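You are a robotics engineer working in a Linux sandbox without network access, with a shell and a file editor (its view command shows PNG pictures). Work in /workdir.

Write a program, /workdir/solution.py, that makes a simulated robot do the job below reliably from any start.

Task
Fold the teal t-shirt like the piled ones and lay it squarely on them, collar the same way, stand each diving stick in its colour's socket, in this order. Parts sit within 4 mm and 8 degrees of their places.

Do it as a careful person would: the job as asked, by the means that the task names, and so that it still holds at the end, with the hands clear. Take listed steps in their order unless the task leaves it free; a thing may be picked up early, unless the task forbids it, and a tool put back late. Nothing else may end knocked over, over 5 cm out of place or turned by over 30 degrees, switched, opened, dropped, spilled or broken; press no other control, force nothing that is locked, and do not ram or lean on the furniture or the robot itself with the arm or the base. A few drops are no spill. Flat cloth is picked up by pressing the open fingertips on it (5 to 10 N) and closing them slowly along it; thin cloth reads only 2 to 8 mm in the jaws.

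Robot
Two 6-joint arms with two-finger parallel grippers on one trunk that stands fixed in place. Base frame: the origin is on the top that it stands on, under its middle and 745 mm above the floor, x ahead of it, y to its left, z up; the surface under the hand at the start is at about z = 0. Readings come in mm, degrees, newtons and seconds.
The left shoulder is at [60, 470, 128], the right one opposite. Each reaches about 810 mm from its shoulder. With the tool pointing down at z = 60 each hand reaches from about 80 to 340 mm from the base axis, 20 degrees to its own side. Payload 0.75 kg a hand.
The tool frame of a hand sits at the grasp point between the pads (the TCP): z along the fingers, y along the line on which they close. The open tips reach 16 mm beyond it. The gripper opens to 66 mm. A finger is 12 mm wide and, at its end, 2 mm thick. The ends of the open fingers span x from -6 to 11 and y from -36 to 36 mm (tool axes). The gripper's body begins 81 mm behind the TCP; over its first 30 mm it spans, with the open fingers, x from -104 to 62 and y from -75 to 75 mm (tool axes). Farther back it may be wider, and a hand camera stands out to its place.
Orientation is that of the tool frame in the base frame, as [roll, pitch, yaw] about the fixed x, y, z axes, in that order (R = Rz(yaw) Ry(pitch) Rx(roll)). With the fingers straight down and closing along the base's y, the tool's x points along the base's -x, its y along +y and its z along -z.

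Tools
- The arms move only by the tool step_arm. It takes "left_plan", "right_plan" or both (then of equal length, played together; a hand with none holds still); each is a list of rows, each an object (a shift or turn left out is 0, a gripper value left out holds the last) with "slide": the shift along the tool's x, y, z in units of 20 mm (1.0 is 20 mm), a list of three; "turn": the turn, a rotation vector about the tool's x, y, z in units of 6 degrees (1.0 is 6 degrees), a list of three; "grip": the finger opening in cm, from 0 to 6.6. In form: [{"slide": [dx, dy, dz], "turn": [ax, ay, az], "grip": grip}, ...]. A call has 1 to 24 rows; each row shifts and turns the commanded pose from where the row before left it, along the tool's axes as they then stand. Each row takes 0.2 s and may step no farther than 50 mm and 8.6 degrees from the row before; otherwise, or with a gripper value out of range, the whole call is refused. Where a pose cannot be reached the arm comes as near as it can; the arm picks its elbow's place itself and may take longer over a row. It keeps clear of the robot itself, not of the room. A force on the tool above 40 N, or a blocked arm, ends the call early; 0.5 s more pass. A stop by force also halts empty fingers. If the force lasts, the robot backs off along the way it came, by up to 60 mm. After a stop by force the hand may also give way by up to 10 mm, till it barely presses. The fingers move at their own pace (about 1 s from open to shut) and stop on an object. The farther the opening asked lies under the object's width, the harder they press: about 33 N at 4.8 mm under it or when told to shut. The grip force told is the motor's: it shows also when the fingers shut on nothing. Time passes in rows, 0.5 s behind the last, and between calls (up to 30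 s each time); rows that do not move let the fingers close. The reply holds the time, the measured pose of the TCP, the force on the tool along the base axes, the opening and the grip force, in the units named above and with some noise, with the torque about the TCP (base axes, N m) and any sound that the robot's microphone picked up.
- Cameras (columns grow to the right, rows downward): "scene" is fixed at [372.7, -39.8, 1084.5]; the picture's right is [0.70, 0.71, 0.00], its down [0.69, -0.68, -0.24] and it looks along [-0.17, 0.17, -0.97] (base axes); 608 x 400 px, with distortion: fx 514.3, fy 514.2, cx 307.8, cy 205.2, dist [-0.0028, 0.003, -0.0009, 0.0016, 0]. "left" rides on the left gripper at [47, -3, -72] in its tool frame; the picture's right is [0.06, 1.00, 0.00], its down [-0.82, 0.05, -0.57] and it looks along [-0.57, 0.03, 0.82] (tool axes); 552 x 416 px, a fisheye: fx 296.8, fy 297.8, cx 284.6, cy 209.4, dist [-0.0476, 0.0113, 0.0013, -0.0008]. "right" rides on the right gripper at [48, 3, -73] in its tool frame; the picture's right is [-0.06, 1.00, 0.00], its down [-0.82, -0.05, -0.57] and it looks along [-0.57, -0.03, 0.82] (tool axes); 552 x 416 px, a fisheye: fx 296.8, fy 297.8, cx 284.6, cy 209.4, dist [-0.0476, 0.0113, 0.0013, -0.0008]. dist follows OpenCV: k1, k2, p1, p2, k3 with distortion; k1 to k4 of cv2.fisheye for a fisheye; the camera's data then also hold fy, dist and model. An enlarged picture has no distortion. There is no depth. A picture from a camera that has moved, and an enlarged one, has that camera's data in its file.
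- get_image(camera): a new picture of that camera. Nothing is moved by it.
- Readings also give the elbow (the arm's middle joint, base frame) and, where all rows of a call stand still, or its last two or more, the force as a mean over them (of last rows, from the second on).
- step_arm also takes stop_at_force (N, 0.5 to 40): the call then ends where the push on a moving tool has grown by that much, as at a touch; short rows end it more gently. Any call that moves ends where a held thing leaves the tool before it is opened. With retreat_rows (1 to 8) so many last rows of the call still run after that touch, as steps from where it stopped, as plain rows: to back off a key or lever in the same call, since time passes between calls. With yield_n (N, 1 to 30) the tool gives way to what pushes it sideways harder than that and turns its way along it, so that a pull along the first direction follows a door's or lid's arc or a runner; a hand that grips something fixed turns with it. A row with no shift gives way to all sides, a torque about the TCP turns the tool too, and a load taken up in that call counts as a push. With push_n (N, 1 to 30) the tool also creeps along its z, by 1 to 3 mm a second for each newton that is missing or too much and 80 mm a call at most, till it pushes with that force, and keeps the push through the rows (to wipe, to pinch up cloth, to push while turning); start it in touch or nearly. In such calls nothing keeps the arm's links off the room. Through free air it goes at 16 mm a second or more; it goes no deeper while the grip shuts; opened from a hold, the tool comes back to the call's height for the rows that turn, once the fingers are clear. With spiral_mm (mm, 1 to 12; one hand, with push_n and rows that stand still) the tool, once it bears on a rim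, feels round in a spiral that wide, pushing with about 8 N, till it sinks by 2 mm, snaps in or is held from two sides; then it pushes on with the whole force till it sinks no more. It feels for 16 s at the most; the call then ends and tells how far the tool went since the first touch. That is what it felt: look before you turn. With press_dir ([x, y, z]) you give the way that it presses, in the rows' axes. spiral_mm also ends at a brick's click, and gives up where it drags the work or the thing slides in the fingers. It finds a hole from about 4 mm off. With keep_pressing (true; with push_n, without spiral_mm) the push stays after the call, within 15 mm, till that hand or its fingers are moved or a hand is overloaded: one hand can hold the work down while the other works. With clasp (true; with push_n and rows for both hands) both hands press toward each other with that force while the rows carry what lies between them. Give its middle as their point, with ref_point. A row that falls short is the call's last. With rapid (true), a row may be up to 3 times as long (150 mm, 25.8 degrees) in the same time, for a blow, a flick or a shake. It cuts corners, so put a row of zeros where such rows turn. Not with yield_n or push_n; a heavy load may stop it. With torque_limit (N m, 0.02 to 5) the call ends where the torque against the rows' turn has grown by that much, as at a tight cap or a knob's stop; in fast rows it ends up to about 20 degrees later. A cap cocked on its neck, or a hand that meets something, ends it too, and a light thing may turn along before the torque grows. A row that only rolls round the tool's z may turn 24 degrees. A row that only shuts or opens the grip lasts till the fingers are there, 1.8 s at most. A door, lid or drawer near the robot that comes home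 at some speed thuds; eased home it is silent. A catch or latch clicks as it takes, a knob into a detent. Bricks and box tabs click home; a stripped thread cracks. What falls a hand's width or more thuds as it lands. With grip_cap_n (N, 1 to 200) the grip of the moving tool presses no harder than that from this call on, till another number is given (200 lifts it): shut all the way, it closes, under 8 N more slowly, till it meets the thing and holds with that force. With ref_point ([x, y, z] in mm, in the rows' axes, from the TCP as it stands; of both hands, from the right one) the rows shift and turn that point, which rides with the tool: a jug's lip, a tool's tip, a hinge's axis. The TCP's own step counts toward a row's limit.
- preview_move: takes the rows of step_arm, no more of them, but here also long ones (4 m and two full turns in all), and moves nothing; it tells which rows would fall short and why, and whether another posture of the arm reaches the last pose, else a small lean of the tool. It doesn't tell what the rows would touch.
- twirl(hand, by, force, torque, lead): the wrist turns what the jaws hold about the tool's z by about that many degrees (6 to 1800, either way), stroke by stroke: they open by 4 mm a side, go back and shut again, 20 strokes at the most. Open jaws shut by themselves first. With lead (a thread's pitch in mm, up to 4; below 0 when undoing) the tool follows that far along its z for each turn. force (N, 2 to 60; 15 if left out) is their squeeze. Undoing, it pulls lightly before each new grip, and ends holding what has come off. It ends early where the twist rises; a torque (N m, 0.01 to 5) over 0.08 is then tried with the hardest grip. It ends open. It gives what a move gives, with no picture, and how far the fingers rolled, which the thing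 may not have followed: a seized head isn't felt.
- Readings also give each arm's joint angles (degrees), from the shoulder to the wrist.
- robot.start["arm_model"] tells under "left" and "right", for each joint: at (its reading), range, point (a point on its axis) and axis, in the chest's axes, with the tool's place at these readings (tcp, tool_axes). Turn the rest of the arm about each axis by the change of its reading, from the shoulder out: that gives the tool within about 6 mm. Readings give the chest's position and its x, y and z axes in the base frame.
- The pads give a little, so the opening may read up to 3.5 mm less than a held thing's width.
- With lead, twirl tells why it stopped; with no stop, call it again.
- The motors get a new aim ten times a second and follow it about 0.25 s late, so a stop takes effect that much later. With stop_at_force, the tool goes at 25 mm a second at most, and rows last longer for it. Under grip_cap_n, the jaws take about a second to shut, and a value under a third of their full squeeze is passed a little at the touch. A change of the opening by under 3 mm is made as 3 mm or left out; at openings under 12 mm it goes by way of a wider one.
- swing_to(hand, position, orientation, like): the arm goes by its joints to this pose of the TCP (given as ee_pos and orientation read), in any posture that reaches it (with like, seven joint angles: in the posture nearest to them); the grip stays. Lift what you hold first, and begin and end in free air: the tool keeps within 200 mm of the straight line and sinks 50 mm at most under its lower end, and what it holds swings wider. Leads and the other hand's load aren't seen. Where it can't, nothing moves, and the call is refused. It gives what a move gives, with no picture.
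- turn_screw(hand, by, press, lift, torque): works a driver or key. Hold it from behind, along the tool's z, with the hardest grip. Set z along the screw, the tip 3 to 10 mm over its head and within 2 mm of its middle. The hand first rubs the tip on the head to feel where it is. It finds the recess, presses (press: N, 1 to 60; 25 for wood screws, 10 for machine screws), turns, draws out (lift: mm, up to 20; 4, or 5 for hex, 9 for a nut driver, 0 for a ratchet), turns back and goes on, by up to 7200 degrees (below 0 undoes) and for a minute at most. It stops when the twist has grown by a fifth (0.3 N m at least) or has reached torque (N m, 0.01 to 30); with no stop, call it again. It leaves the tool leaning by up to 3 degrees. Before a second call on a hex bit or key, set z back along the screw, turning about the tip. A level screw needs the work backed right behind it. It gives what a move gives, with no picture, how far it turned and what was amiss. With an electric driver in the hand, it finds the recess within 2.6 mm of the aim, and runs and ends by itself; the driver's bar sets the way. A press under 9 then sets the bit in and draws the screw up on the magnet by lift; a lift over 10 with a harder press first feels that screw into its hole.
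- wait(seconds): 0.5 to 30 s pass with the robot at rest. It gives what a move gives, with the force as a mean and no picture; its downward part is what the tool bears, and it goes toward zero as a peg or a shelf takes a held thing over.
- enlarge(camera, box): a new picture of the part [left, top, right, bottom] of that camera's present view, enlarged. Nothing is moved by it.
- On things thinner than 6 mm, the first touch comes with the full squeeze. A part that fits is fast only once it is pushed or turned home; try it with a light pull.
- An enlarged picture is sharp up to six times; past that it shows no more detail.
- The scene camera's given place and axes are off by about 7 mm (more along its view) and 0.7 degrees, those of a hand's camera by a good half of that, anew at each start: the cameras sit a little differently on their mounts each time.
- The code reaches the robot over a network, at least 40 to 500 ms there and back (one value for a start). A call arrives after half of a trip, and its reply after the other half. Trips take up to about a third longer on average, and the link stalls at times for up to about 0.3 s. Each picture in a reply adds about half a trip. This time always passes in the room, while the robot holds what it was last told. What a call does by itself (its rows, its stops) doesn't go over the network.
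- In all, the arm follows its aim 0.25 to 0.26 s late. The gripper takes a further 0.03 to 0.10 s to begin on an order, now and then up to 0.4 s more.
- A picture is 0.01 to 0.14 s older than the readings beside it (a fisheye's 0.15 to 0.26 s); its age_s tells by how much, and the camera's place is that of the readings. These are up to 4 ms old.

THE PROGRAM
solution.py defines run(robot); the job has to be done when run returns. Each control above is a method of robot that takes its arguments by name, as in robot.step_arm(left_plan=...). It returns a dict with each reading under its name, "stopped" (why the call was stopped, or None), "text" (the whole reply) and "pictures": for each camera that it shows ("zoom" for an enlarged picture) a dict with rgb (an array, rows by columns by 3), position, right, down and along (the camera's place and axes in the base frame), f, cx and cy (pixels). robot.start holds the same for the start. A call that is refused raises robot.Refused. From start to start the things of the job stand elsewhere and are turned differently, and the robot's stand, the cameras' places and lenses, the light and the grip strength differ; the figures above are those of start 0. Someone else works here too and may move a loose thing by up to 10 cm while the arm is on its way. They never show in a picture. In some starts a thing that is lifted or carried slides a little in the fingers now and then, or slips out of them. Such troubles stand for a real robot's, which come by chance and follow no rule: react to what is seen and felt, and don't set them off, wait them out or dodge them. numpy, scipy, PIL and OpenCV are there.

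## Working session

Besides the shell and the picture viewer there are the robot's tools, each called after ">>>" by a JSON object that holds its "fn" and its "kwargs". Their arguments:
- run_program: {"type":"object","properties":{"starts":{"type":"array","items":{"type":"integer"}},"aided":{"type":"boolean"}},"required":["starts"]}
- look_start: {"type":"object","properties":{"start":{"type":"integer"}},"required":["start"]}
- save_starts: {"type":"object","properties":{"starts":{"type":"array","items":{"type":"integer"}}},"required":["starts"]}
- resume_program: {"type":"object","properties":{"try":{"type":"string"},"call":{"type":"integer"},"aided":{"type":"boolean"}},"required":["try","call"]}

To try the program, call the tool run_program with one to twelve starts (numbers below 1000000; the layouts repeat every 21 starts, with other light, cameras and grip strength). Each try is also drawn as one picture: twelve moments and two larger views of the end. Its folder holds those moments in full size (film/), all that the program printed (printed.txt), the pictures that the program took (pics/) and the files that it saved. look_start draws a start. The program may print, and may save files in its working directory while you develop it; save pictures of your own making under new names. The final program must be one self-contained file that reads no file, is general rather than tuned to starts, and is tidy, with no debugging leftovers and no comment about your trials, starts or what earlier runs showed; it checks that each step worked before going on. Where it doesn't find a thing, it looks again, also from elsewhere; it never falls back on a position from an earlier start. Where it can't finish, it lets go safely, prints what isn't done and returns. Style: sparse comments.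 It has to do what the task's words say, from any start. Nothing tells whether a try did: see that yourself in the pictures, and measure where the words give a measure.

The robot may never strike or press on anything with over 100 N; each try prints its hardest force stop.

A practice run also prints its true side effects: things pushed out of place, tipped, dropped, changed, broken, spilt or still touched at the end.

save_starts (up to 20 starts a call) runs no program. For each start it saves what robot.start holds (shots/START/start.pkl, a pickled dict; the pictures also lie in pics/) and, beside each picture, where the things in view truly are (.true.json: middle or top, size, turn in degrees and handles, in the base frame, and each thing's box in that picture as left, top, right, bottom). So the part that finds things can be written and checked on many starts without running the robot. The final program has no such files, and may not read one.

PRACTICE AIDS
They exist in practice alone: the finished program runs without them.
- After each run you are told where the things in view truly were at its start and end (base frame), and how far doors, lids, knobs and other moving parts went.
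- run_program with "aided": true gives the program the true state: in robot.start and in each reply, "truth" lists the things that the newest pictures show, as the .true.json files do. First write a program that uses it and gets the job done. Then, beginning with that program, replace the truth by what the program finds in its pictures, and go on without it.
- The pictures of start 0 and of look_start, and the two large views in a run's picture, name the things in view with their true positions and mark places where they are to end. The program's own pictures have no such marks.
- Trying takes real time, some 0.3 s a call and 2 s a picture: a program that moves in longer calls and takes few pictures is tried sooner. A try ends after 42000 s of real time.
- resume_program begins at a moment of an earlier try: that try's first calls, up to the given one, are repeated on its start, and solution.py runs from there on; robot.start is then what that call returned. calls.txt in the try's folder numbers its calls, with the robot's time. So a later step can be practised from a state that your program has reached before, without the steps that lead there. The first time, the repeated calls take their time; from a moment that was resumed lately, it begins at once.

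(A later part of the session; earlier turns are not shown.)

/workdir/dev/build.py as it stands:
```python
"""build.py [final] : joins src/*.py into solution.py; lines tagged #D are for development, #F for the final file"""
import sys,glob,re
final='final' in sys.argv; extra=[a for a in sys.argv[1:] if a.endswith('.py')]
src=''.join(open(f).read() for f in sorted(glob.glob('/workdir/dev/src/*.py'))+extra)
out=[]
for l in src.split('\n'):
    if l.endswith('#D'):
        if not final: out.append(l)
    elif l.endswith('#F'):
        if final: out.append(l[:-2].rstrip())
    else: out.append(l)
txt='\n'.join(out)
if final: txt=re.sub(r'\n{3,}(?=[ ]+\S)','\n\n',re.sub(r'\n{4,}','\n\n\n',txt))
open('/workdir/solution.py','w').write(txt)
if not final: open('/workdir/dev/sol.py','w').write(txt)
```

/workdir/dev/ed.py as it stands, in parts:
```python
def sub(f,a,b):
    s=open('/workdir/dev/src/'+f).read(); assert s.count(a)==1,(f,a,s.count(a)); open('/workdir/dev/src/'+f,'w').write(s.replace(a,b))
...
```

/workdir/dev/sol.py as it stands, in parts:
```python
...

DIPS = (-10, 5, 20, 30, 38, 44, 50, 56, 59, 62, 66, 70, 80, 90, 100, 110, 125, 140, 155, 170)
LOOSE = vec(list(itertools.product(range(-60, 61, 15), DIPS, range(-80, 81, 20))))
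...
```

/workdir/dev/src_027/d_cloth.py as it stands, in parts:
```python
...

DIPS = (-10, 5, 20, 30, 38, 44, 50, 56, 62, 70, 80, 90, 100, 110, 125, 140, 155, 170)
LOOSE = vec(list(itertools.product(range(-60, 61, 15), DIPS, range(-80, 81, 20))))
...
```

```bash
cd /workdir/dev; python - <<'EOF'
from ed import *
sub(D,"DIPS = (-10, 5, 20, 30, 38, 44, 50, 56, 62, 70, 80, 90,","DIPS = (-10, 5, 20, 30, 38, 44, 50, 56, 59, 62, 66, 70, 80, 90,")
EOF
python build.py; grep -n "straighten\|neaten\|SLIDING\|thicknesses" src/*.py; sed -n '/def lay_on_pile/,$p' src/e_shirt.py; python h.py 2 9 10 12 & python h.py half 0 2 9 10 12 17 > /tmp/h1.txt; wait; cat /tmp/h1.txt
```

```text
    def lay_on_pile(self, body):
        """Hang the folded shirt from its fold and draw it onto the pile."""
        collar = Frame(body.place(LENGTH, 0), body.angle)
        s, w = collar.local(self.shirt.outline).T
        end = w[s < s.min() + 55]
        frame = Frame(collar.origin, collar.angle - heading((200, (end.max() + end.min()) / 2)))
        s, w = frame.local(self.shirt.outline).T
        length, width, depth = -s.min(), np.ptp(w), THICK_PINCH / 2 * np.cos(np.radians(SCOOPING.scoop))
        self.rig.log('VARIANT', SLEEVE_FOLD)  #D
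        self.rig.log('TRANSFER', 'size', length, width, 'angle', frame.angle - collar.angle)  #D
        if abs(length - PILE_LENGTH) > 50 or abs(width - PILE_WIDTH) > 50:
            raise Upset("the folded shirt is out of shape")
        grips, onto = self.end_grips(frame, -1, depth, FOLD_GRIP)[0], Frame(self.pile.place(-3, 2), self.pile.angle + 1.2)

        def legs(start, spots):
            s, w = frame.local(spots).T
            free = -s - 6
            top, end = PILE_TOP + free + 45, free + (PILE_LENGTH - length) / 2 + 8
            self.rig.log('  grips', s, w, 'free', free, 'start', start)  #D
            lifting = [self.in_reach(both(frame, s + ahead, w, z), 750) for ahead, z in ((35, 75), (80, 175), (100, top))]
            lifting += [both(onto, x, w, z) for x, z in ((30, top), (start, top), (start, top - 45 + min(start * 0.6, 0)))]
            laying = [both(onto, end * f, w, PILE_TOP + free * z) for f, z in ((0.2, 0.86), (0.5, 0.58), (0.76, 0.3))]
            return [lifting, laying + [both(onto, end, w, PILE_TOP + 24)]]

        spots = self.hands.spots(self.shirt, grips, depth)
        start = min((-25, -5, 15), key=lambda x: self.hands.plan(grips, spots, legs(x, spots), SCOOPING)[0] + 1.25 * x)
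        self.hands.transport(self.shirt, grips, lambda pinched: legs(start, pinched), THICK_PINCH, depth, 30, SCOOPING)
        self.look_at_pile()

    def turn_onto_pile(self, body):
        rig = self.rig
        body = self.draw_nearer(body)
        rig.move(right=park(rig, "right"))
        self.pile = self.hands.pile = find_pile(rig, self.pile.place(PILE_LENGTH / 2, 0))
        rig.move(left=ASIDE)
        self.lay_on_pile(body)

    def flaw(self):
        """The worst flaw of the shirt's shape and of its place on the pile; 1 is the limit."""
        shirt, size = self.shirt, vec(PILE_LENGTH, PILE_WIDTH)
        frame = squared(shirt.outline, self.pile.angle)[0]
        collar = find_collar(shirt, 75, 4.2, Frame(frame.origin, frame.angle + 180), 55, 30) if face_up(shirt) else None
        own, placed = frame.local(shirt.outline), self.pile.local(shirt.outline) - (PILE_LENGTH / 2, 0)
        overhang = np.r_[placed.max(0), -placed.min(0)] - np.tile(size / 2, 2)
        sun = coloured(shirt.rgb, "yellow") & shirt.mask
        shape = np.inf if collar is None else vec(
            *np.abs(np.ptp(own, axis=0) - size) / 22, (1 - shirt.area / np.ptp(own, axis=0).prod()) / 0.18,
            abs(frame.local(collar.origin)[1]) / 22, abs(wrap(collar.angle - frame.angle - 180)) / 13,
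            abs(frame.local(DESK.xy[sun].mean(0))[1]) / 17, creases(shirt, sun, frame) / 1350)
        place = vec(overhang.max() / 13, -overhang.min() / 22, abs(wrap(frame.angle - self.pile.angle)) / 8)
        self.rig.log('RESULT', 'size', np.ptp(own, axis=0), 'overhang far,left,near,right', overhang, 'angle', frame.angle - self.pile.angle, 'shape l,w,fill,collar,turn,sun,crease', shape * 100, 'place', place * 100, find_collar.best)  #D
        self.rig.log('   TRUE', self.rig.truth.get('teal t-shirt'), self.rig.truth.get('folded white t-shirt'))  #D
        for swing, slant in ((-50, 55), (0, 62)): look_at(self.rig, 'left', at(self.pile.place(115, 0), 55), 270, swing, slant, lowest=110); self.rig.log('oblique')  #D
        self.rig.move(left=ASIDE)  #D
        return max(np.max(shape), place.max())

    def run(self):
        """A shirt that ends up untidy is taken off the pile and folded afresh."""
        while True:
            self.rig.log('ATTEMPT')  #D
            try:
                body, self.sleeves = self.spread(), vec(0, 0)
                for step in (self.fold_sides, self.fold_sleeves, self.fold_half, self.turn_onto_pile):
                    body = self.persist(step, body)
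                if self.flaw() < 1.04 + 0.26 / max(self.folds_left(), 1):
                    return
            except Upset as upset:  #D
                self.rig.log('UPSET', upset)  #D
            except Upset:  #F
                self.look()
            if TUNING or self.folds_left() < 0.7:  #D
            if self.folds_left() < 0.7:  #F
                raise Trouble("the t-shirt does not lie neatly on the pile")
 2 b  8 cost  176 gap  31 | l far 709 tw0   0 twmax   0 lean  34 [ 34  60] end  34 fwd  16/-24 bad 0 low  -3 room  43 q4  45 | r far 318 tw0   0 twmax   0 lean -34 [-34 -34] end -34 fwd  16/-24 bad 0 low  28 room  56 q4  35
 9 b  9 cost   53 gap  14 | l far 676 tw0   0 twmax   0 lean  24 [ 24  60] end  28 fwd  18/-26 bad 0 low  12 room  29 q4  58 | r far 318 tw0  -0 twmax   0 lean -28 [-28 -28] end -28 fwd  18/-26 bad 0 low  31 room  46 q4  27
10 b 15 cost  165 gap  51 | l far 699 tw0   0 twmax   0 lean  31 [ 28  60] end  28 fwd  17/-35 bad 0 low   1 room  30 q4  53 | r far 336 tw0   0 twmax   0 lean -20 [-20 -20] end -20 fwd  19/-28 bad 0 low  35 room 156 q4  28
12 b 13 cost  172 gap  49 | l far 702 tw0   0 twmax   0 lean  31 [ 28  70] end  28 fwd  17/-35 bad 0 low   1 room  26 q4  53 | r far 347 tw0   0 twmax   0 lean -20 [-20 -20] end -20 fwd  19/-28 bad 0 low  35 room 139 q4  28
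 0 b  0 cost   59 gap  47 | l far 567 tw0 -16 twmax  16 lean  33 [ 28  53] end  53 fwd  -9/  0 bad 0 low  19 room  16 q4  30 | r far 254 tw0   0 twmax   0 lean -20 [-20 -20] end -20 fwd  -0/-28 bad 0 low  35 room  49 q4  23
 2 b  8 cost  340 gap   9 | l far 675 tw0  -0 twmax  28 lean  28 [ 28  52] end  52 fwd  -0/ 12 bad 0 low   4 room  31 q4  54 | r far 159 tw0  -0 twmax   0 lean   0 [-20   0] end -20 fwd  -0/-28 bad 0 low  35 room -13 q4  46
 9 b  9 cost  181 gap  17 | l far 664 tw0   0 twmax   8 lean  24 [ 24  54] end  54 fwd   0/ -6 bad 0 low  11 room  22 q4  59 | r far 169 tw0   0 twmax   0 lean  10 [-20  10] end -20 fwd   0/-28 bad 0 low  35 room  18 q4  53
10 b 15 cost  215 gap  47 | l far 701 tw0   0 twmax   8 lean  34 [ 34  53] end  53 fwd   0/  0 bad 0 low  13 room  27 q4  51 | r far 155 tw0 -49 twmax  49 lean -22 [-31 -22] end -31 fwd -39/-25 bad 0 low  11 room  11 q4  73
12 b 13 cost  334 gap  22 | l far 695 tw0   0 twmax  15 lean  34 [ 34  55] end  55 fwd   0/  1 bad 0 low -13 room  39 q4  48 | r far 165 tw0   8 twmax   8 lean   1 [-20   1] end -20 fwd -10/-19 bad 0 low  36 room   9 q4  53
17 b  0 cost   76 gap  48 | l far 567 tw0 -30 twmax  30 lean  29 [ 28  54] end  54 fwd -16/ -6 bad 0 low  15 room  20 q4  39 | r far 252 tw0   8 twmax   8 lean -20 [-20 -20] end -20 fwd  -3/-28 bad 0 low  35 room  49 q4  25
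```

```bash
cd /workdir/dev; ls; wc -l src/*.py
```

```text
__pycache__
build.py
calan.py
calan2.py
calan3.py
colan.py
colan2.py
d1.py
e23.py
ed.py
exp009.py
fake.py
fake2.py
fake3.py
h.py
heap.py
hh.sh
lib.py
m0.png
m1.png
m2.png
m3.png
mont.py
obl.py
p1.py
pinches.py
res.py
seq.py
seq2.py
sol.py
solution_012.py
src
src_012
src_013
src_015
src_016
src_018
src_021
src_022
src_023
src_024
src_026
src_027
stage.py
stage2.py
stk.py
strip.py
sv.py
t.png
t1.png
t2.png
t_att.py
t_cal.py
t_chk.py
t_chk2.py
t_col.py
t_col2.py
t_fetch.py
t_flat.py
t_foot.py
t_geo.py
t_hand.py
t_hem.py
t_judge.py
t_lane.py
t_per.py
t_pile.py
t_pile2.py
t_plan.py
t_rd.py
t_scoop.py
t_seat.py
t_sk.py
t_sp.py
t_stick.py
t_str.py
t_sun.py
t_sw.py
t_tail.py
t_tail2.py
t_tpl.py
t_tpl2.py
t_tpl3.py
t_tr.py
t_x.py
t_y.py
tile.py
top.py
tv.py
vt.py
x_cloth.py
x_fake.py
x_grip.py
x_par.py
x_probe.py
x_sticks.py
   501 src/a_core.py
   131 src/b_marks.py
   238 src/c_sight.py
   235 src/d_cloth.py
   483 src/e_shirt.py
   346 src/f_sticks.py
    31 src/z_main.py
  1965 total
```

```bash
cd /workdir/dev; grep -n "truth" src/*.py | cut -c1-200; cp -r src src_028; python build.py; timeout 200 python fake3.py 1 2>&1 | tail -5
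```

```text
src/a_core.py:373:        self.calls, self.t0, self.truth = 0, time.time(), {t['name']: t for t in robot.start.get('truth', [])}  #D
src/a_core.py:384:        t = {t['name']: t for t in r.get('truth', [])}.get('teal t-shirt')  #D
src/a_core.py:412:        self.truth.update({t['name']: t for t in self.last.get('truth', [])})  #D
src/a_core.py:479:        self.truth.update({t['name']: t for t in r.get('truth', [])})  #D
src/a_core.py:484:        pickle.dump((picture, hand, self.joints(hand), self.read_pose(hand), self.arms[hand].error, self.gain[hand], self.truth, self.width(hand)), open(f'v{self.calls:03d}.pkl', 'wb
src/b_marks.py:128:    if rig.truth:  #D
src/b_marks.py:130:        rig.log('  mark errors', [(p - (rig.truth[n[1] + ' diving stick']['centre'] if n[0] == 'stick' else vec(rig.truth['diving stick stand']['centre']) + [*SOCK[n[1]], 4])).round
src/c_sight.py:87:        pickle.dump((np.clip(blob.rgb, 0, 255).astype(np.uint8), blob.outline, rig.truth.get('teal t-shirt'), np.min(z)), open(f's{rig.calls:03d}.pkl', 'wb'))  #D
src/c_sight.py:221:        rig.log('pile', frame.place(length / 2, 0), frame.angle, length, width, rig.truth.get('folded white t-shirt'))  #D
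src/e_shirt.py:102:        t = rig.truth.get('teal t-shirt')  #D
src/e_shirt.py:462:        self.rig.log('   TRUE', self.rig.truth.get('teal t-shirt'), self.rig.truth.get('folded white t-shirt'))  #D
src/f_sticks.py:271:        if not rig.truth: return  #D
src/f_sticks.py:274:        st, t = rig.truth['diving stick stand'], rig.truth[colour + ' diving stick']  #D
src/z_main.py:31:    rig.log('END', [(n, t.get('centre'), t.get('tilt')) for n, t in rig.truth.items()])  #D
1 end 364.1 True
```

```bash
cd /workdir/dev; cat src/e_shirt.py
```

```text
# ---------------------------------------------------------------- folding the shirt

LENGTH, HALF_WIDTH, DIAGONAL, FLAT_AREA, SMOOTH_AREA = 428.0, 150.0, 405.0, 112000.0, 122000.0
SLEEVE_FOLD, SLEEVE_AT, SLEEVE_BACK, HEM_FOLD, HEM_AT, CREASE = 79.0, 266.0, -24.0, 72.0, 22.0, 208.0
THIN_PINCH, HEM_PINCH, THICK_PINCH, FOLD_GRIP = 26.0, 34.0, 50.0, 58.0
FOLD_CORNER, HEM_ON_SLANT = (215, 70), (124, 251)
TIME_ALLOWED, TIME_TO_FOLD = 33000.0, 4000.0
TIME_ALLOWED, TUNING = 6500.0, True  #D
import os  #D
if TUNING and 'start' in os.getcwd(): SLEEVE_FOLD, HEM_FOLD = ((76.0, 69.0), (82.0, 75.0))[int(os.getcwd().split('start')[-1]) % 2]  #D
ASIDE = vec(250, 330, 280), aim(-40, 90), 66


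def roomiest(margins, xs, ys, angles):
    """The frame whose smallest margins are widest."""
    frames = (Frame((x, y), angle) for x, y, angle in itertools.product(xs, ys, angles))
    best = min(frames, key=lambda frame: np.exp(-np.hstack(margins(frame)) / 15).sum())  #D
    roomiest.margins = np.hstack(margins(best)).round().astype(int).tolist()  #D
    return best  #D
    return min(frames, key=lambda frame: np.exp(-np.hstack(margins(frame)) / 15).sum())  #F


def both(frame, s, w, z):
    """Places for the left and the right hand; s, w and z are each one number or one for each hand."""
    return [at(frame.place(*p[:2]), p[2]) for p in np.broadcast(s, w, z)]


class ShirtJob:
    """Spreads the shirt on its front, folds its sides and its lower half, and turns it over onto the pile."""

    def __init__(self, rig, marks):
        self.rig, self.left, self.right = rig, rig.arms["left"], rig.arms["right"]
        self.deadline = rig.started + TIME_ALLOWED
        rig.move(right=park(rig, "right"))
        self.pile = find_pile(rig)
        self.sticks = vec([p[:2] + (0, d) for p in marks.values() for d in (-60, 0, 60)])
        self.look([(330, -430), (330, -200)])
        self.edge = table_edge(self.shirt.views)
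        self.lane = roomiest(self.lane_margins, range(90, 240, 10), range(-440, -100, 10), range(0, 31, 3))
        rig.log('lane', self.lane.origin, self.lane.angle, 'edge', self.edge, roomiest.margins)  #D
        self.bed = roomiest(self.bed_margins, range(360, 480, 10), range(-180, -40, 10), range(70, 91, 5))
        rig.log('bed', self.bed.origin, self.bed.angle, roomiest.margins)  #D
        self.slant = roomiest(self.slant_margins, range(200, 440, 15), range(-560, -300, 15), range(40, 81, 5))
        rig.log('slant', self.slant.origin, self.slant.angle, roomiest.margins)  #D
        self.hands = Hands(rig, self.pile, self.lane.place(270, 40), self.edge)
        self.lead, self.hem_near, self.draws, self.sleeves = None, None, 0, vec(0, 0)

    def spare_reach(self, points):
        """How much farther the left hand could pinch; beside the pile it has to stay steep to clear it."""
        ways = vec(points).reshape(-1, 2) - self.left.shoulder[:2]
        distances = norm(ways, axis=1)
        camera = self.left.shoulder[:2] + ways * (1 - 112 / distances)[:, None]
        return np.where(off_pile(self.pile, camera) < 20, 708, 746) - distances

    def spare_for_two(self, body):
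        """How much reach the left hand has left when it helps to fold the hem up to the shoulders."""
        return self.spare_reach(body.place(16, 58))[0], 768 - self.left.distance(body.place(385, 58))

    def in_reach(self, places, reach):
        """Places for both hands, shifted as far as the left one needs."""
        way = self.left.shoulder - places[0]
        return places + at(unit(way[:2]), 0) * max(norm(way[:2]) - np.sqrt(reach ** 2 - way[2] ** 2), 0)

    def lane_margins(self, lane):
        """The lane is where the shirt is folded: it starts in the middle of the hem and runs toward the collar."""
        corners = self.pile.places([(s, w) for s in (0, PILE_LENGTH) for w in (-PILE_WIDTH / 2, PILE_WIDTH / 2)])
        return (self.spare_reach(lane.places([(18, 139), FOLD_CORNER])) + (0, 30), vec(self.spare_for_two(lane)) + 12,
                (norm(lane.places([(5, -140), (5, -100), (5, -60)]) - self.right.shoulder[:2], axis=1).min() - 150) * 2,
                self.edge + vec(5, 30) - lane.places([(410, -60), (320, -230)])[:, 0],
                lane.local(corners)[:, 1].min() - HALF_WIDTH + 5,
                lane.local(self.sticks)[:, 1].min() - HALF_WIDTH,
                off_pile(self.pile, lane.places([(230, 195), (320, 230)])).min() / 2 + 45,
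                660 - self.right.distance(lane.place(300, 220)),
                lane.place(20, 132)[0] - 85)

    def bed_margins(self, bed):
        """The bed is where the heap is drawn out into a long bundle: it starts at the bundle's head."""
        head, tail = bed.places([(0, 0), (-410, 0)])
        return (self.spare_reach(head) + 10, off_pile(self.pile, head) - 20, norm(self.sticks - head, axis=1).min() - 25,
                self.edge - 130 - tail[0], self.edge - 50 - head[0], 45 - abs(head[0] - 380) / 5, 30 - head[1] / 10,
                bed.angle / 2)

    def slant_margins(self, slant):
        """The slant is where the shirt is laid by its diagonal: from a corner of the hem to a point of the neck."""
        neck, hem, hanging, sleeve, tail = slant.places([(DIAGONAL, 0), HEM_ON_SLANT, (0, 265), (420, 170), (-20, 0)])
        return (self.spare_reach([neck, hem]) - (-5, 15), off_pile(self.pile, [neck, hem]) - (25, 45),
                norm(hanging) - 160, hem[0] - 92, self.right.distance(hanging) - 130, self.edge - 15 - neck[0],
                norm(self.sticks - neck, axis=1).min() - 30, off_pile(self.pile, sleeve) / 4 + 40,
                55 - abs(slant.angle - 26 - self.lane.angle) / 2, self.right.distance(tail) - 155)

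    def look(self, spots=None):
        rig = self.rig
        if norm(rig.pose("left")[0] - ASIDE[0]) > 40:
            rig.move(left=ASIDE)
        spots = self.lane.places([(60, 20), (300, 110), (280, -130)]) if spots is None else spots
        relief = 5 + PILE_TOP * (off_pile(self.pile, DESK.xy) < -6)
        self.shirt = survey(rig, "right", spots, pick_shirt, relief, [(300, 0), (300, -620), (250, 200), (450, -300)])
        if self.shirt is None:
            raise Trouble("the teal t-shirt was not found")
        t = rig.truth.get('teal t-shirt')  #D
        if t: rig.log('   TRUE', vec(t['own_corners']).astype(int).tolist(), t['neck'], {k: v for k, v in t.items() if k not in ('own_corners', 'neck', 'name', 'corners', 'centre', 'box')})  #D
        return self.look_at_pile() if off_pile(self.pile, self.shirt.middle) < 15 else self.shirt

    def look_at_pile(self):
        """Look straight down the pile's corners, where something may hang over."""
        rig, spots = self.rig, self.pile.places([(15, 100), (15, -100), (PILE_LENGTH, -100), (PILE_LENGTH, 100)])
        relief = PILE_TOP + np.interp(self.pile.local(DESK.xy)[..., 0], (0, PILE_LENGTH), (4, 22))
        relief *= np.interp(off_pile(self.pile, DESK.xy), (40, 70), (1, 0.1))
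        rig.move(left=ASIDE)
        views = [look_at(rig, "right", at(spot, PILE_TOP), 400) for spot in spots[1:3]]
        rig.move(right=park(rig, "right"))
        views += [look_at(rig, "left", at(spot, PILE_TOP + 4), 400) for spot in spots]
        self.shirt = survey(rig, "left", [], pick_shirt, relief, views=views) or self.shirt
        rig.move(left=ASIDE)
        return self.shirt

    def corners_toward(self, frame, way):
        """The shirt's left and right corner at its near (-1) or far (1) end."""
        return [self.shirt.farthest(vec(way, side) @ frame.axes) for side in (1, -1)]

    def neck_point(self, collar):
        """The point of the neck from which the shirt comes to lie on its front."""
        self.draws = 0
        return collar.place(0, -NECK_POINT if face_up(self.shirt) else NECK_POINT)

    def draw_out(self):
        """Hang the shirt from a corner and lay it down lengthwise; returns the bundle's head and its tail.

        The tail is the corner that is diagonally opposite the head when the shirt's back is up. The shirt comes
        down trailing on the camera's side of the hand: it turns over if it was pinched the other way round, or if
        the wrist rolls. If the right hand cannot get at the corner, the left one only brings it over.
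        """
        hands, shirt, bed = self.hands, self.shirt, self.bed
        piled, usual = off_pile(self.pile, shirt.middle) < -50, Frame(self.pile.origin, self.pile.angle + 180)
        collar = (find_collar(shirt, 75, 4.2, usual, 70, 35) or usual) if piled else find_collar(shirt, 110, 2.7)
        lead, self.lead = self.lead if collar is None else self.neck_point(collar), None
        if lead is not None and any(norm(shirt.outline[i] - lead) < 60 for i, _ in shirt.corners(0.45)):
            gaps = norm(shirt.outline - lead, axis=1)
            peak = shirt.farthest(unit(lead - shirt.middle), gaps < max(45, gaps.min() + 15))
        else:
            peak = find_peak(shirt)
        out, tail = heading(peak - shirt.middle), bed.place(-410, 0)
        opening, depth = (34, 12) if piled else (55, 19)
        spot = hands.spot(shirt, peak, depth)
        hand = "right" if hands.gets_at("right", spot, out + 90) or not hands.gets_at("left", spot, out + 90) else "left"
        options = [hands.attitudes(hand, [spot + UP * 6], [out + flip]) for flip in (0, 180)]
        turn_over = lead is not None and face_up(shirt)
        flipped = options[1][0] - options[0][0] < (40 if turn_over else -8)
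        frame = options[int(flipped)][1][0]
        self.rig.log('DRAW OUT', hand, peak, out, 'lead', lead, 'collar', find_collar.best, [round(o[0]) for o in options], 'over', turn_over, 'flipped', flipped)  #D
        hands.pinch(shirt, {hand: (peak, out + 90)}, {hand: frame}, opening, depth, 2.2)
        if hand == "left":
            hands.carry({"left": [(at(peak, 220), frame)]})
            self.lead = hands.lay_at_refuge("left", 490)
            hands.release(["left"], 45)
            self.look([self.lead, hands.refuge + (0, -80)])
            return None
        toward, roll = self.right.toward(tail), 0
        if lead is not None and flipped != turn_over:
            roll = np.copysign(155, self.rig.joints("right")[[3, 5]].sum())
        hands.carry({"right": [(at(peak, 200), frame), (at(tail, 500), aim(toward, 10, roll))]}, rest=2)
        hands.carry({"right": [(at(tail, 430), aim(toward, 20, roll)),
                               (at(bed.place(-80, 0), 90), aim(bed.angle - 55, 55, roll)),
                               (at(bed.origin, 30), aim(bed.angle - 45, 65, roll))]}, stride=40)
        hands.release(["right"], 45)
        self.draws, self.lead = self.draws + 1, bed.place(20, 0)
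        shirt = self.look(bed.places([(-100, 0), (-310, 0)]))
        head = shirt.farthest(bearing(bed.angle))
        return head, shirt.farthest(bearing(heading(shirt.middle - head) + (8 if piled else 36)))

    def lay_by_diagonal(self, head, tail):
        """Hang the shirt between a point of its neck and a corner of its hem; laid down sideways, it shows the hem."""
        shirt = self.shirt
        ends = vec([self.hands.spot(shirt, p, 14) for p in (head, tail)])
        span, across = min(norm(ends[0] - ends[1]) - 6, DIAGONAL + 10), heading(head - tail) + 90
        self.rig.log('DIAGONAL', head, tail, span)  #D
        spanned = lambda w, z: both(self.slant, (span, 0), w, z)
        self.hands.transport(shirt, {"left": (head, across), "right": (tail, across)},
                             [[ends + UP * 130, spanned(200, 330), spanned(265, 330)],
                              [spanned(265, 280), spanned(0, 25)]], 38, 14, 40)
        # Should the hem not show, the same end gets a second chance; after that the ends take turns.
        self.lead = self.slant.place(span + 15 if self.draws == 1 else -15, 0)
        self.hem_near = Frame(self.slant.place(-15, 0), self.slant.angle - 21), 66
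        self.look(self.slant.places([(100, 130), (320, 90)]))

    def lay_by_hem(self, hem):
        """Hang the shirt from the corners of its hem and lay it down in the lane."""
        depth = THIN_PINCH / 2 - 2
        half, spot = norm(hem[0] - hem[1]) / 2, self.hands.spot(self.shirt, hem[0], depth)
        half = np.clip(half - depth, min(half + 5, 128), 139)
        if (self.spare_reach(hem[0])[0] < -15 or norm(spot[:2] - hem[0]) > 32
                or not self.hands.gets_at("left", spot, heading(hem[0] - hem[1]) - 90)):
            hem = self.fetch(hem)
        along = heading(hem[0] - hem[1]) - 90
        start = vec([at(self.shirt.inset(p, depth) + bearing(along) * 25, 100) for p in hem])
        self.rig.log('HEM', hem[0], hem[1], norm(hem[0] - hem[1]), 'half', half)  #D
        spanned = lambda s, z: self.in_reach(both(self.lane, s, (half, -half), z), 792)
        lifting = [spanned(s, z) for s, z in ((200, 300), (320, 430), (430, 445), (500, 430))]
        laying = [spanned(s, z) for s, z in ((500, 290), (420, 230), (80, 50), (18, 22))]
        self.hands.transport(self.shirt, {"left": (hem[0], along), "right": (hem[1], along)},
                             [[start] + lifting, laying], THIN_PINCH, depth, 40)
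        self.lead, self.hem_near = None, (Frame(self.lane.place(0, -HALF_WIDTH), self.lane.angle), 110)
        self.look()

    def fetch(self, hem):
        """The right hand takes the hem's left corner to the left hand, if need be onto the pile; returns the hem."""
        shirt, places = self.shirt, DESK.xy[::4, ::4].reshape(-1, 2)
        handy = (self.spare_reach(places) > 30) & (places[:, 0] > 125) & (np.abs(off_pile(self.pile, places) - 8) > 62)
        cost = (norm(places - hem[0], axis=1) + 3 * np.maximum(315 - norm(places - hem[1], axis=1), 0)
                + 2 * np.maximum(shirt.depths[::4, ::4].ravel() + 15, 0) + 1e4 * ~handy)
        to, outward = places[cost.argmin()], unit(unit(hem[0] - hem[1]) + unit(hem[0] - shirt.middle))
        level = PILE_TOP * (off_pile(self.pile, to) < 0)
        self.rig.log('FETCH', hem[0], to - hem[0], 'to', to, level)  #D
        way = [at(hem[0], level + 60), at(to - outward * 70, level + 75), at(to, level + 20)]
        self.hands.transport(shirt, {"right": (hem[0], heading(outward) + 90)}, [way], 30, 12, 30)
        shirt = self.look([to, shirt.middle, hem[1]])
        corners = shirt.outline[[i for i, _ in shirt.corners(0.45)]]
        gaps = cdist([to + outward * 12, to + unit(hem[1] - to) * min(norm(hem[1] - to), 290)], corners)
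        self.rig.log('  fetched', gaps.min(1, initial=np.inf))  #D
        if (gaps.min(1, initial=np.inf) > (45, 140)).any():
            raise Upset("the hem was lost")
        return corners[gaps.argmin(1)]

    def flat_frame(self, hem, skew):
        """The frame of a shirt that lies spread out, with the neck's points at s = LENGTH; else None."""
        middle, square = (hem[0] + hem[1]) / 2, heading(hem[0] - hem[1]) - 90
        collar = find_collar(self.shirt, 150, 4.6, Frame(middle + bearing(square) * (LENGTH - 10), square), 75, 18)
        self.rig.log('collar', collar and (collar.origin, collar.angle, norm(collar.origin - middle), heading(collar.origin - middle)), find_collar.best, 'square', square, 'area', self.shirt.area)  #D
< truncated lines 231-244 >
...r.max() + far.min() - near.max() - near.min()) / 2
        self.rig.log('  drift', drift)  #D
        return self.corners_toward(self.lane, -1)[int(drift < 0)] if abs(drift) > 17 else None

    def folds_left(self):
        return (self.deadline - time.time()) / TIME_TO_FOLD

    def spread(self):
        """Returns the frame of the shirt once it lies flat on its front."""
        self.hem_near, drapes, choosy = None, 0, self.folds_left() > 3
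        while self.folds_left() > 0:
            hem = self.hem_near and find_hem(self.shirt, *self.hem_near)
            if drapes and self.shirt.area > FLAT_AREA:
                hem = self.corners_toward(self.lane, -1)
            body = hem and self.flat_frame(hem, 11 + 3 * drapes)
            if body: self.rig.log('  body', body.origin, body.angle, 'reach', self.spare_reach(body.place(*FOLD_CORNER)), self.spare_for_two(body), 'face up', face_up(self.shirt))  #D
            if body and (face_up(self.shirt) or choosy and self.shirt.area < SMOOTH_AREA):
                hem, choosy, self.lead = None, False, self.neck_point(Frame(body.place(LENGTH, 0), body.angle))
            elif body and self.spare_reach(body.place(*FOLD_CORNER))[0] > -75:
                return body
            elif drapes and not body:
                collar = find_collar(self.shirt, 110, 3.3)
                self.rig.log('  any collar', collar and (collar.origin, collar.angle), find_collar.best)  #D
                if collar is None:
                    hem, self.lead = None, self.hidden_neck()
                elif drapes > 1 or abs(wrap(collar.angle - self.lane.angle)) > 60:
                    hem, self.lead = None, self.neck_point(collar)
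            self.hem_near = hem and (Frame(hem[1], heading(hem[0] - hem[1]) - 90), 130)
            try:
                if hem is None or drapes > 1:
                    self.hem_near, drapes = None, 0
                    ends = self.draw_out()
                    if ends:
                        self.lay_by_diagonal(*ends)
                else:
                    drapes += 1
                    self.lay_by_hem(hem)
            except Upset as upset:  #D
                self.rig.log('UPSET', upset)  #D
            except Upset:  #F
                self.look()
        raise Trouble("the t-shirt could not be spread out")

    def follow(self, body, radius=30, turn=18):
        """The body's frame, moved along with the collar."""
        collar = find_collar(self.shirt, 75, 3.6, Frame(body.place(LENGTH, 0), body.angle), radius, turn)
        self.rig.log('  follow', collar and body.local(collar.origin), collar and collar.angle - body.angle, find_collar.best)  #D
        s, w = body.local(self.shirt.outline).T  #D
        self.rig.log('  sides', [(int(w[abs(s - x) < 8].max()), int(w[abs(s - x) < 8].min())) for x in range(15, 420, 48) if (abs(s - x) < 8).any()], 's', s.min(), s.max())  #D
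        if collar is None:
            return body
        angle = collar.angle if abs(wrap(collar.angle - body.angle)) > 18 else body.angle
        return Frame(collar.origin - bearing(angle) * LENGTH, angle)

    def persist(self, step, body):
        """Carry out a step of the folding; it is tried again where the shirt has merely moved or been missed."""
        for _ in range(3):
            if TUNING and self.folds_left() < 0: raise Trouble('time')  #D
            area, middle = self.shirt.area, self.shirt.middle
            try:
                return step(body)
            except Upset as upset:  #D
                self.rig.log('UPSET', upset)  #D
            except Upset:  #F
                shift = self.look().middle - middle
                body = self.follow(Frame(body.origin + shift * (norm(shift) > 30), body.angle), 50, 40)
                if abs(self.shirt.area / area - 1) > 0.22:
                    break
        self.lead = self.neck_point(Frame(body.place(LENGTH, 0), body.angle))
        raise Upset("the folding came undone")

    def fold_in(self, body, side, edge, line, least, height, back):
        """Turn the cloth at a point of the edge over the line w = line, and carry it at least that far past it."""
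        depth = THIN_PINCH / 2 - 2
        s, w = body.local(self.hands.spot(self.shirt, edge, depth))
        free = side * (w - line) - THIN_PINCH / 2
        radius, middle = (free + max(free, least)) / 2, line - side * max(least - free, 0) / 2
        self.rig.log('FOLD', side, 'at', s, w, 'line', line, 'free', free, 'to', middle - side * radius)  #D
        arc = [at(body.place(max(s, 28) - back * (1 - share) / 2, middle + side * radius * share), z)
               for share, z in ((0.7, 14 + radius / 2), (0, 14 + radius * 0.75), (-0.7, height + radius * 0.35), (-1, height))]
        self.hands.transport(self.shirt, {"right": (edge, body.angle - side * 90)}, [arc], THIN_PINCH, depth, 28, TURNING)

    def fold_flaps(self, body, edges, lines, leasts, height, back=0):
        folds = [fold for fold in zip((1, -1), edges, lines, leasts) if fold[0] * (body.local(fold[1])[1] - fold[2]) > 26]
        for fold in folds:
            self.fold_in(body, *fold, height, back)
        if folds:
            self.look(body.places([(95, 0), (325, 0)]))
            body = self.follow(body)
        return body

    def fold_sides(self, body):
        s, w = body.local(self.shirt.outline).T
        middle = np.clip((w[s < s.min() + 100].max() + w[s < s.min() + 100].min()) / 2, -10, 10)
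        edges = [self.shirt.farthest(side * body.axes[1], np.abs(s - body.local(corner)[0] - HEM_AT) < 6)
                 for side, corner in zip((1, -1), self.corners_toward(body, -1))]
        self.sleeves = np.maximum(self.sleeves, [(side * w[np.abs(s - SLEEVE_AT - 20) < 8]).max() for side in (1, -1)])
        return self.fold_flaps(body, edges, (middle + HEM_FOLD, middle - HEM_FOLD), (48, 48), 16)

    def fold_sleeves(self, body):
        """The sides have drawn the sleeves inward, so these are carried by the length they had lying flat."""
        s = body.local(self.shirt.outline)[:, 0]
        edges = [self.shirt.farthest(side * body.axes[1], np.abs(s - SLEEVE_AT) < 6) for side in (1, -1)]
        self.rig.log('  sleeves', self.sleeves)  #D
        lengths = np.clip(self.sleeves - THIN_PINCH + 2 - SLEEVE_FOLD, 70, 134)
        return self.fold_flaps(body, edges, (SLEEVE_FOLD, -SLEEVE_FOLD), lengths, 20, SLEEVE_BACK)

    def end_grips(self, frame, way, depth, apart=None):
        """Grips for both hands at the shirt's near (-1) or far (1) end, and the s and w of the pinches."""
        s, w = frame.local(self.shirt.outline).T
        end = w[way * s > (way * s).max() - 55]
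        if np.ptp(end) > 90:
            middle, apart = (end.max() + end.min()) / 2, apart or np.clip(np.ptp(end) / 2 - 20, 52, 66)
            grips = {hand: (self.shirt.farthest(way * frame.axes[0], np.abs(w - middle - side * apart) < 4),
                            frame.angle + 180 * (way > 0))
                     for hand, side in (("left", 1), ("right", -1))}
            s, w = frame.local([self.hands.spot(self.shirt, edge, depth) for edge, _ in grips.values()]).T
            if w[0] - w[1] > 66:
                return grips, s, w
        raise Upset("the shirt's end is not square")

    def swung(self, body, near_end):
        """Where the right hand should draw the near end, so that the shirt swings toward the left hand."""
        collar, length = body.place(LENGTH, 0), norm(body.place(LENGTH, 0) - near_end)

        def trailing(end):
            return Frame(end.origin - unit(collar - end.origin) * (LENGTH - length), heading(collar - end.origin))

        def margins(end):
            moved, s = trailing(end), LENGTH - length
            drag, aside = norm(collar - end.origin) - length, abs(Frame(near_end, heading(collar - near_end)).local(end.origin)[1])
            return (self.spare_reach(moved.places([(s + 16, 60), (max(s, CREASE) + 20, 66)])),
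                    self.spare_for_two(moved)[1] + 10 + s, end.origin[0] - 70, self.right.distance(moved.place(s + 16, -55)) - 160,
                    off_pile(self.pile, moved.places([(x, 84) for x in np.linspace(s, LENGTH, 20)])).min() * 2,
                    drag - 0.35 * aside, 45 - (drag + aside) / 5)

        return trailing(roomiest(margins, near_end[0] + np.arange(-120, 1, 5), near_end[1] + np.arange(-30, 141, 5), [0]))

    def draw_nearer(self, body):
        """Bring the folded shirt within the left hand's reach."""
        for allowed in (12, 20):
            _, s, w = self.end_grips(body, -1, 16)
            short = -min(self.spare_reach(body.place(s[0], w[0]))[0], self.spare_for_two(body)[1] + 6 + max(s[0] - 60, 0))
            if short < allowed:
                break
            edge = self.shirt.farthest(-body.axes[0], np.abs(body.local(self.shirt.outline)[:, 1] - w.mean()) < 4)
            length, moved = norm(body.place(LENGTH, 0) - edge), self.swung(body, edge)
            self.rig.log('NEARER', s, w, short, 'to', moved.origin, moved.angle, roomiest.margins)  #D
            way = [at(edge + body.axes[0] * 35, length / 6), at(moved.place(LENGTH - length * 0.92 + 30, 0), length / 4),
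                   at(moved.place(LENGTH - length + 30, 0), 18)]
            self.hands.transport(self.shirt, {"right": (edge, body.angle)}, [way], 36, 16, 25)
            self.look(moved.places([(95, 0), (325, 0)]))
            body = self.follow(moved, 60)
        return body

    def fold_half(self, body):
        body, depth = self.draw_nearer(body), HEM_PINCH / 2 - 2
        grips, s, w = self.end_grips(body, -1, depth)
        root = s + HEM_PINCH / 2
        run, shift = 2 * (CREASE - root), self.end_grips(body, 1, depth)[2].mean() - w.mean()
        self.rig.log('HALF', s, w, 'to', root + run, 'shift', shift)  #D
        arc = [self.in_reach(both(body, root + run * f, w + shift * f, 24 + run.mean() * z), 778)
               for f, z in ((0.08, 0.12), (0.28, 0.31), (0.5, 0.38), (0.72, 0.31), (0.92, 0.13), (1, 0))]
        self.hands.transport(self.shirt, grips, [arc], HEM_PINCH, depth, 35, TURNING)
        self.look([body.place(CREASE + 110, 0)])
        return self.follow(body)

    def lay_on_pile(self, body):
        """Hang the folded shirt from its fold and draw it onto the pile."""
        collar = Frame(body.place(LENGTH, 0), body.angle)
        s, w = collar.local(self.shirt.outline).T
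        end = w[s < s.min() + 55]
        frame = Frame(collar.origin, collar.angle - heading((200, (end.max() + end.min()) / 2)))
        s, w = frame.local(self.shirt.outline).T
        length, width, depth = -s.min(), np.ptp(w), THICK_PINCH / 2 * np.cos(np.radians(SCOOPING.scoop))
        self.rig.log('VARIANT', SLEEVE_FOLD)  #D
        self.rig.log('TRANSFER', 'size', length, width, 'angle', frame.angle - collar.angle)  #D
        if abs(length - PILE_LENGTH) > 50 or abs(width - PILE_WIDTH) > 50:
            raise Upset("the folded shirt is out of shape")
        grips, onto = self.end_grips(frame, -1, depth, FOLD_GRIP)[0], Frame(self.pile.place(-3, 2), self.pile.angle + 1.2)

        def legs(start, spots):
            s, w = frame.local(spots).T
            free = -s - 6
            top, end = PILE_TOP + free + 45, free + (PILE_LENGTH - length) / 2 + 8
            self.rig.log('  grips', s, w, 'free', free, 'start', start)  #D
            lifting = [self.in_reach(both(frame, s + ahead, w, z), 750) for ahead, z in ((35, 75), (80, 175), (100, top))]
            lifting += [both(onto, x, w, z) for x, z in ((30, top), (start, top), (start, top - 45 + min(start * 0.6, 0)))]
            laying = [both(onto, end * f, w, PILE_TOP + free * z) for f, z in ((0.2, 0.86), (0.5, 0.58), (0.76, 0.3))]
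            return [lifting, laying + [both(onto, end, w, PILE_TOP + 24)]]

        spots = self.hands.spots(self.shirt, grips, depth)
        start = min((-25, -5, 15), key=lambda x: self.hands.plan(grips, spots, legs(x, spots), SCOOPING)[0] + 1.25 * x)
        self.hands.transport(self.shirt, grips, lambda pinched: legs(start, pinched), THICK_PINCH, depth, 30, SCOOPING)
        self.look_at_pile()

    def turn_onto_pile(self, body):
        rig = self.rig
        body = self.draw_nearer(body)
        rig.move(right=park(rig, "right"))
        self.pile = self.hands.pile = find_pile(rig, self.pile.place(PILE_LENGTH / 2, 0))
        rig.move(left=ASIDE)
        self.lay_on_pile(body)

    def flaw(self):
        """The worst flaw of the shirt's shape and of its place on the pile; 1 is the limit."""
        shirt, size = self.shirt, vec(PILE_LENGTH, PILE_WIDTH)
        frame = squared(shirt.outline, self.pile.angle)[0]
        collar = find_collar(shirt, 75, 4.2, Frame(frame.origin, frame.angle + 180), 55, 30) if face_up(shirt) else None
        own, placed = frame.local(shirt.outline), self.pile.local(shirt.outline) - (PILE_LENGTH / 2, 0)
        overhang = np.r_[placed.max(0), -placed.min(0)] - np.tile(size / 2, 2)
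        sun = coloured(shirt.rgb, "yellow") & shirt.mask
        shape = np.inf if collar is None else vec(
            *np.abs(np.ptp(own, axis=0) - size) / 22, (1 - shirt.area / np.ptp(own, axis=0).prod()) / 0.18,
            abs(frame.local(collar.origin)[1]) / 22, abs(wrap(collar.angle - frame.angle - 180)) / 13,
            abs(frame.local(DESK.xy[sun].mean(0))[1]) / 17, creases(shirt, sun, frame) / 1350)
        place = vec(overhang.max() / 13, -overhang.min() / 22, abs(wrap(frame.angle - self.pile.angle)) / 8)
        self.rig.log('RESULT', 'size', np.ptp(own, axis=0), 'overhang far,left,near,right', overhang, 'angle', frame.angle - self.pile.angle, 'shape l,w,fill,collar,turn,sun,crease', shape * 100, 'place', place * 100, find_collar.best)  #D
        self.rig.log('   TRUE', self.rig.truth.get('teal t-shirt'), self.rig.truth.get('folded white t-shirt'))  #D
        for swing, slant in ((-50, 55), (0, 62)): look_at(self.rig, 'left', at(self.pile.place(115, 0), 55), 270, swing, slant, lowest=110); self.rig.log('oblique')  #D
        self.rig.move(left=ASIDE)  #D
        return max(np.max(shape), place.max())

    def run(self):
        """A shirt that ends up untidy is taken off the pile and folded afresh."""
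        while True:
            self.rig.log('ATTEMPT')  #D
            try:
                body, self.sleeves = self.spread(), vec(0, 0)
                for step in (self.fold_sides, self.fold_sleeves, self.fold_half, self.turn_onto_pile):
                    body = self.persist(step, body)
                if self.flaw() < 1.04 + 0.26 / max(self.folds_left(), 1):
                    return
            except Upset as upset:  #D
                self.rig.log('UPSET', upset)  #D
            except Upset:  #F
                self.look()
            if TUNING or self.folds_left() < 0.7:  #D
            if self.folds_left() < 0.7:  #F
                raise Trouble("the t-shirt does not lie neatly on the pile")
```

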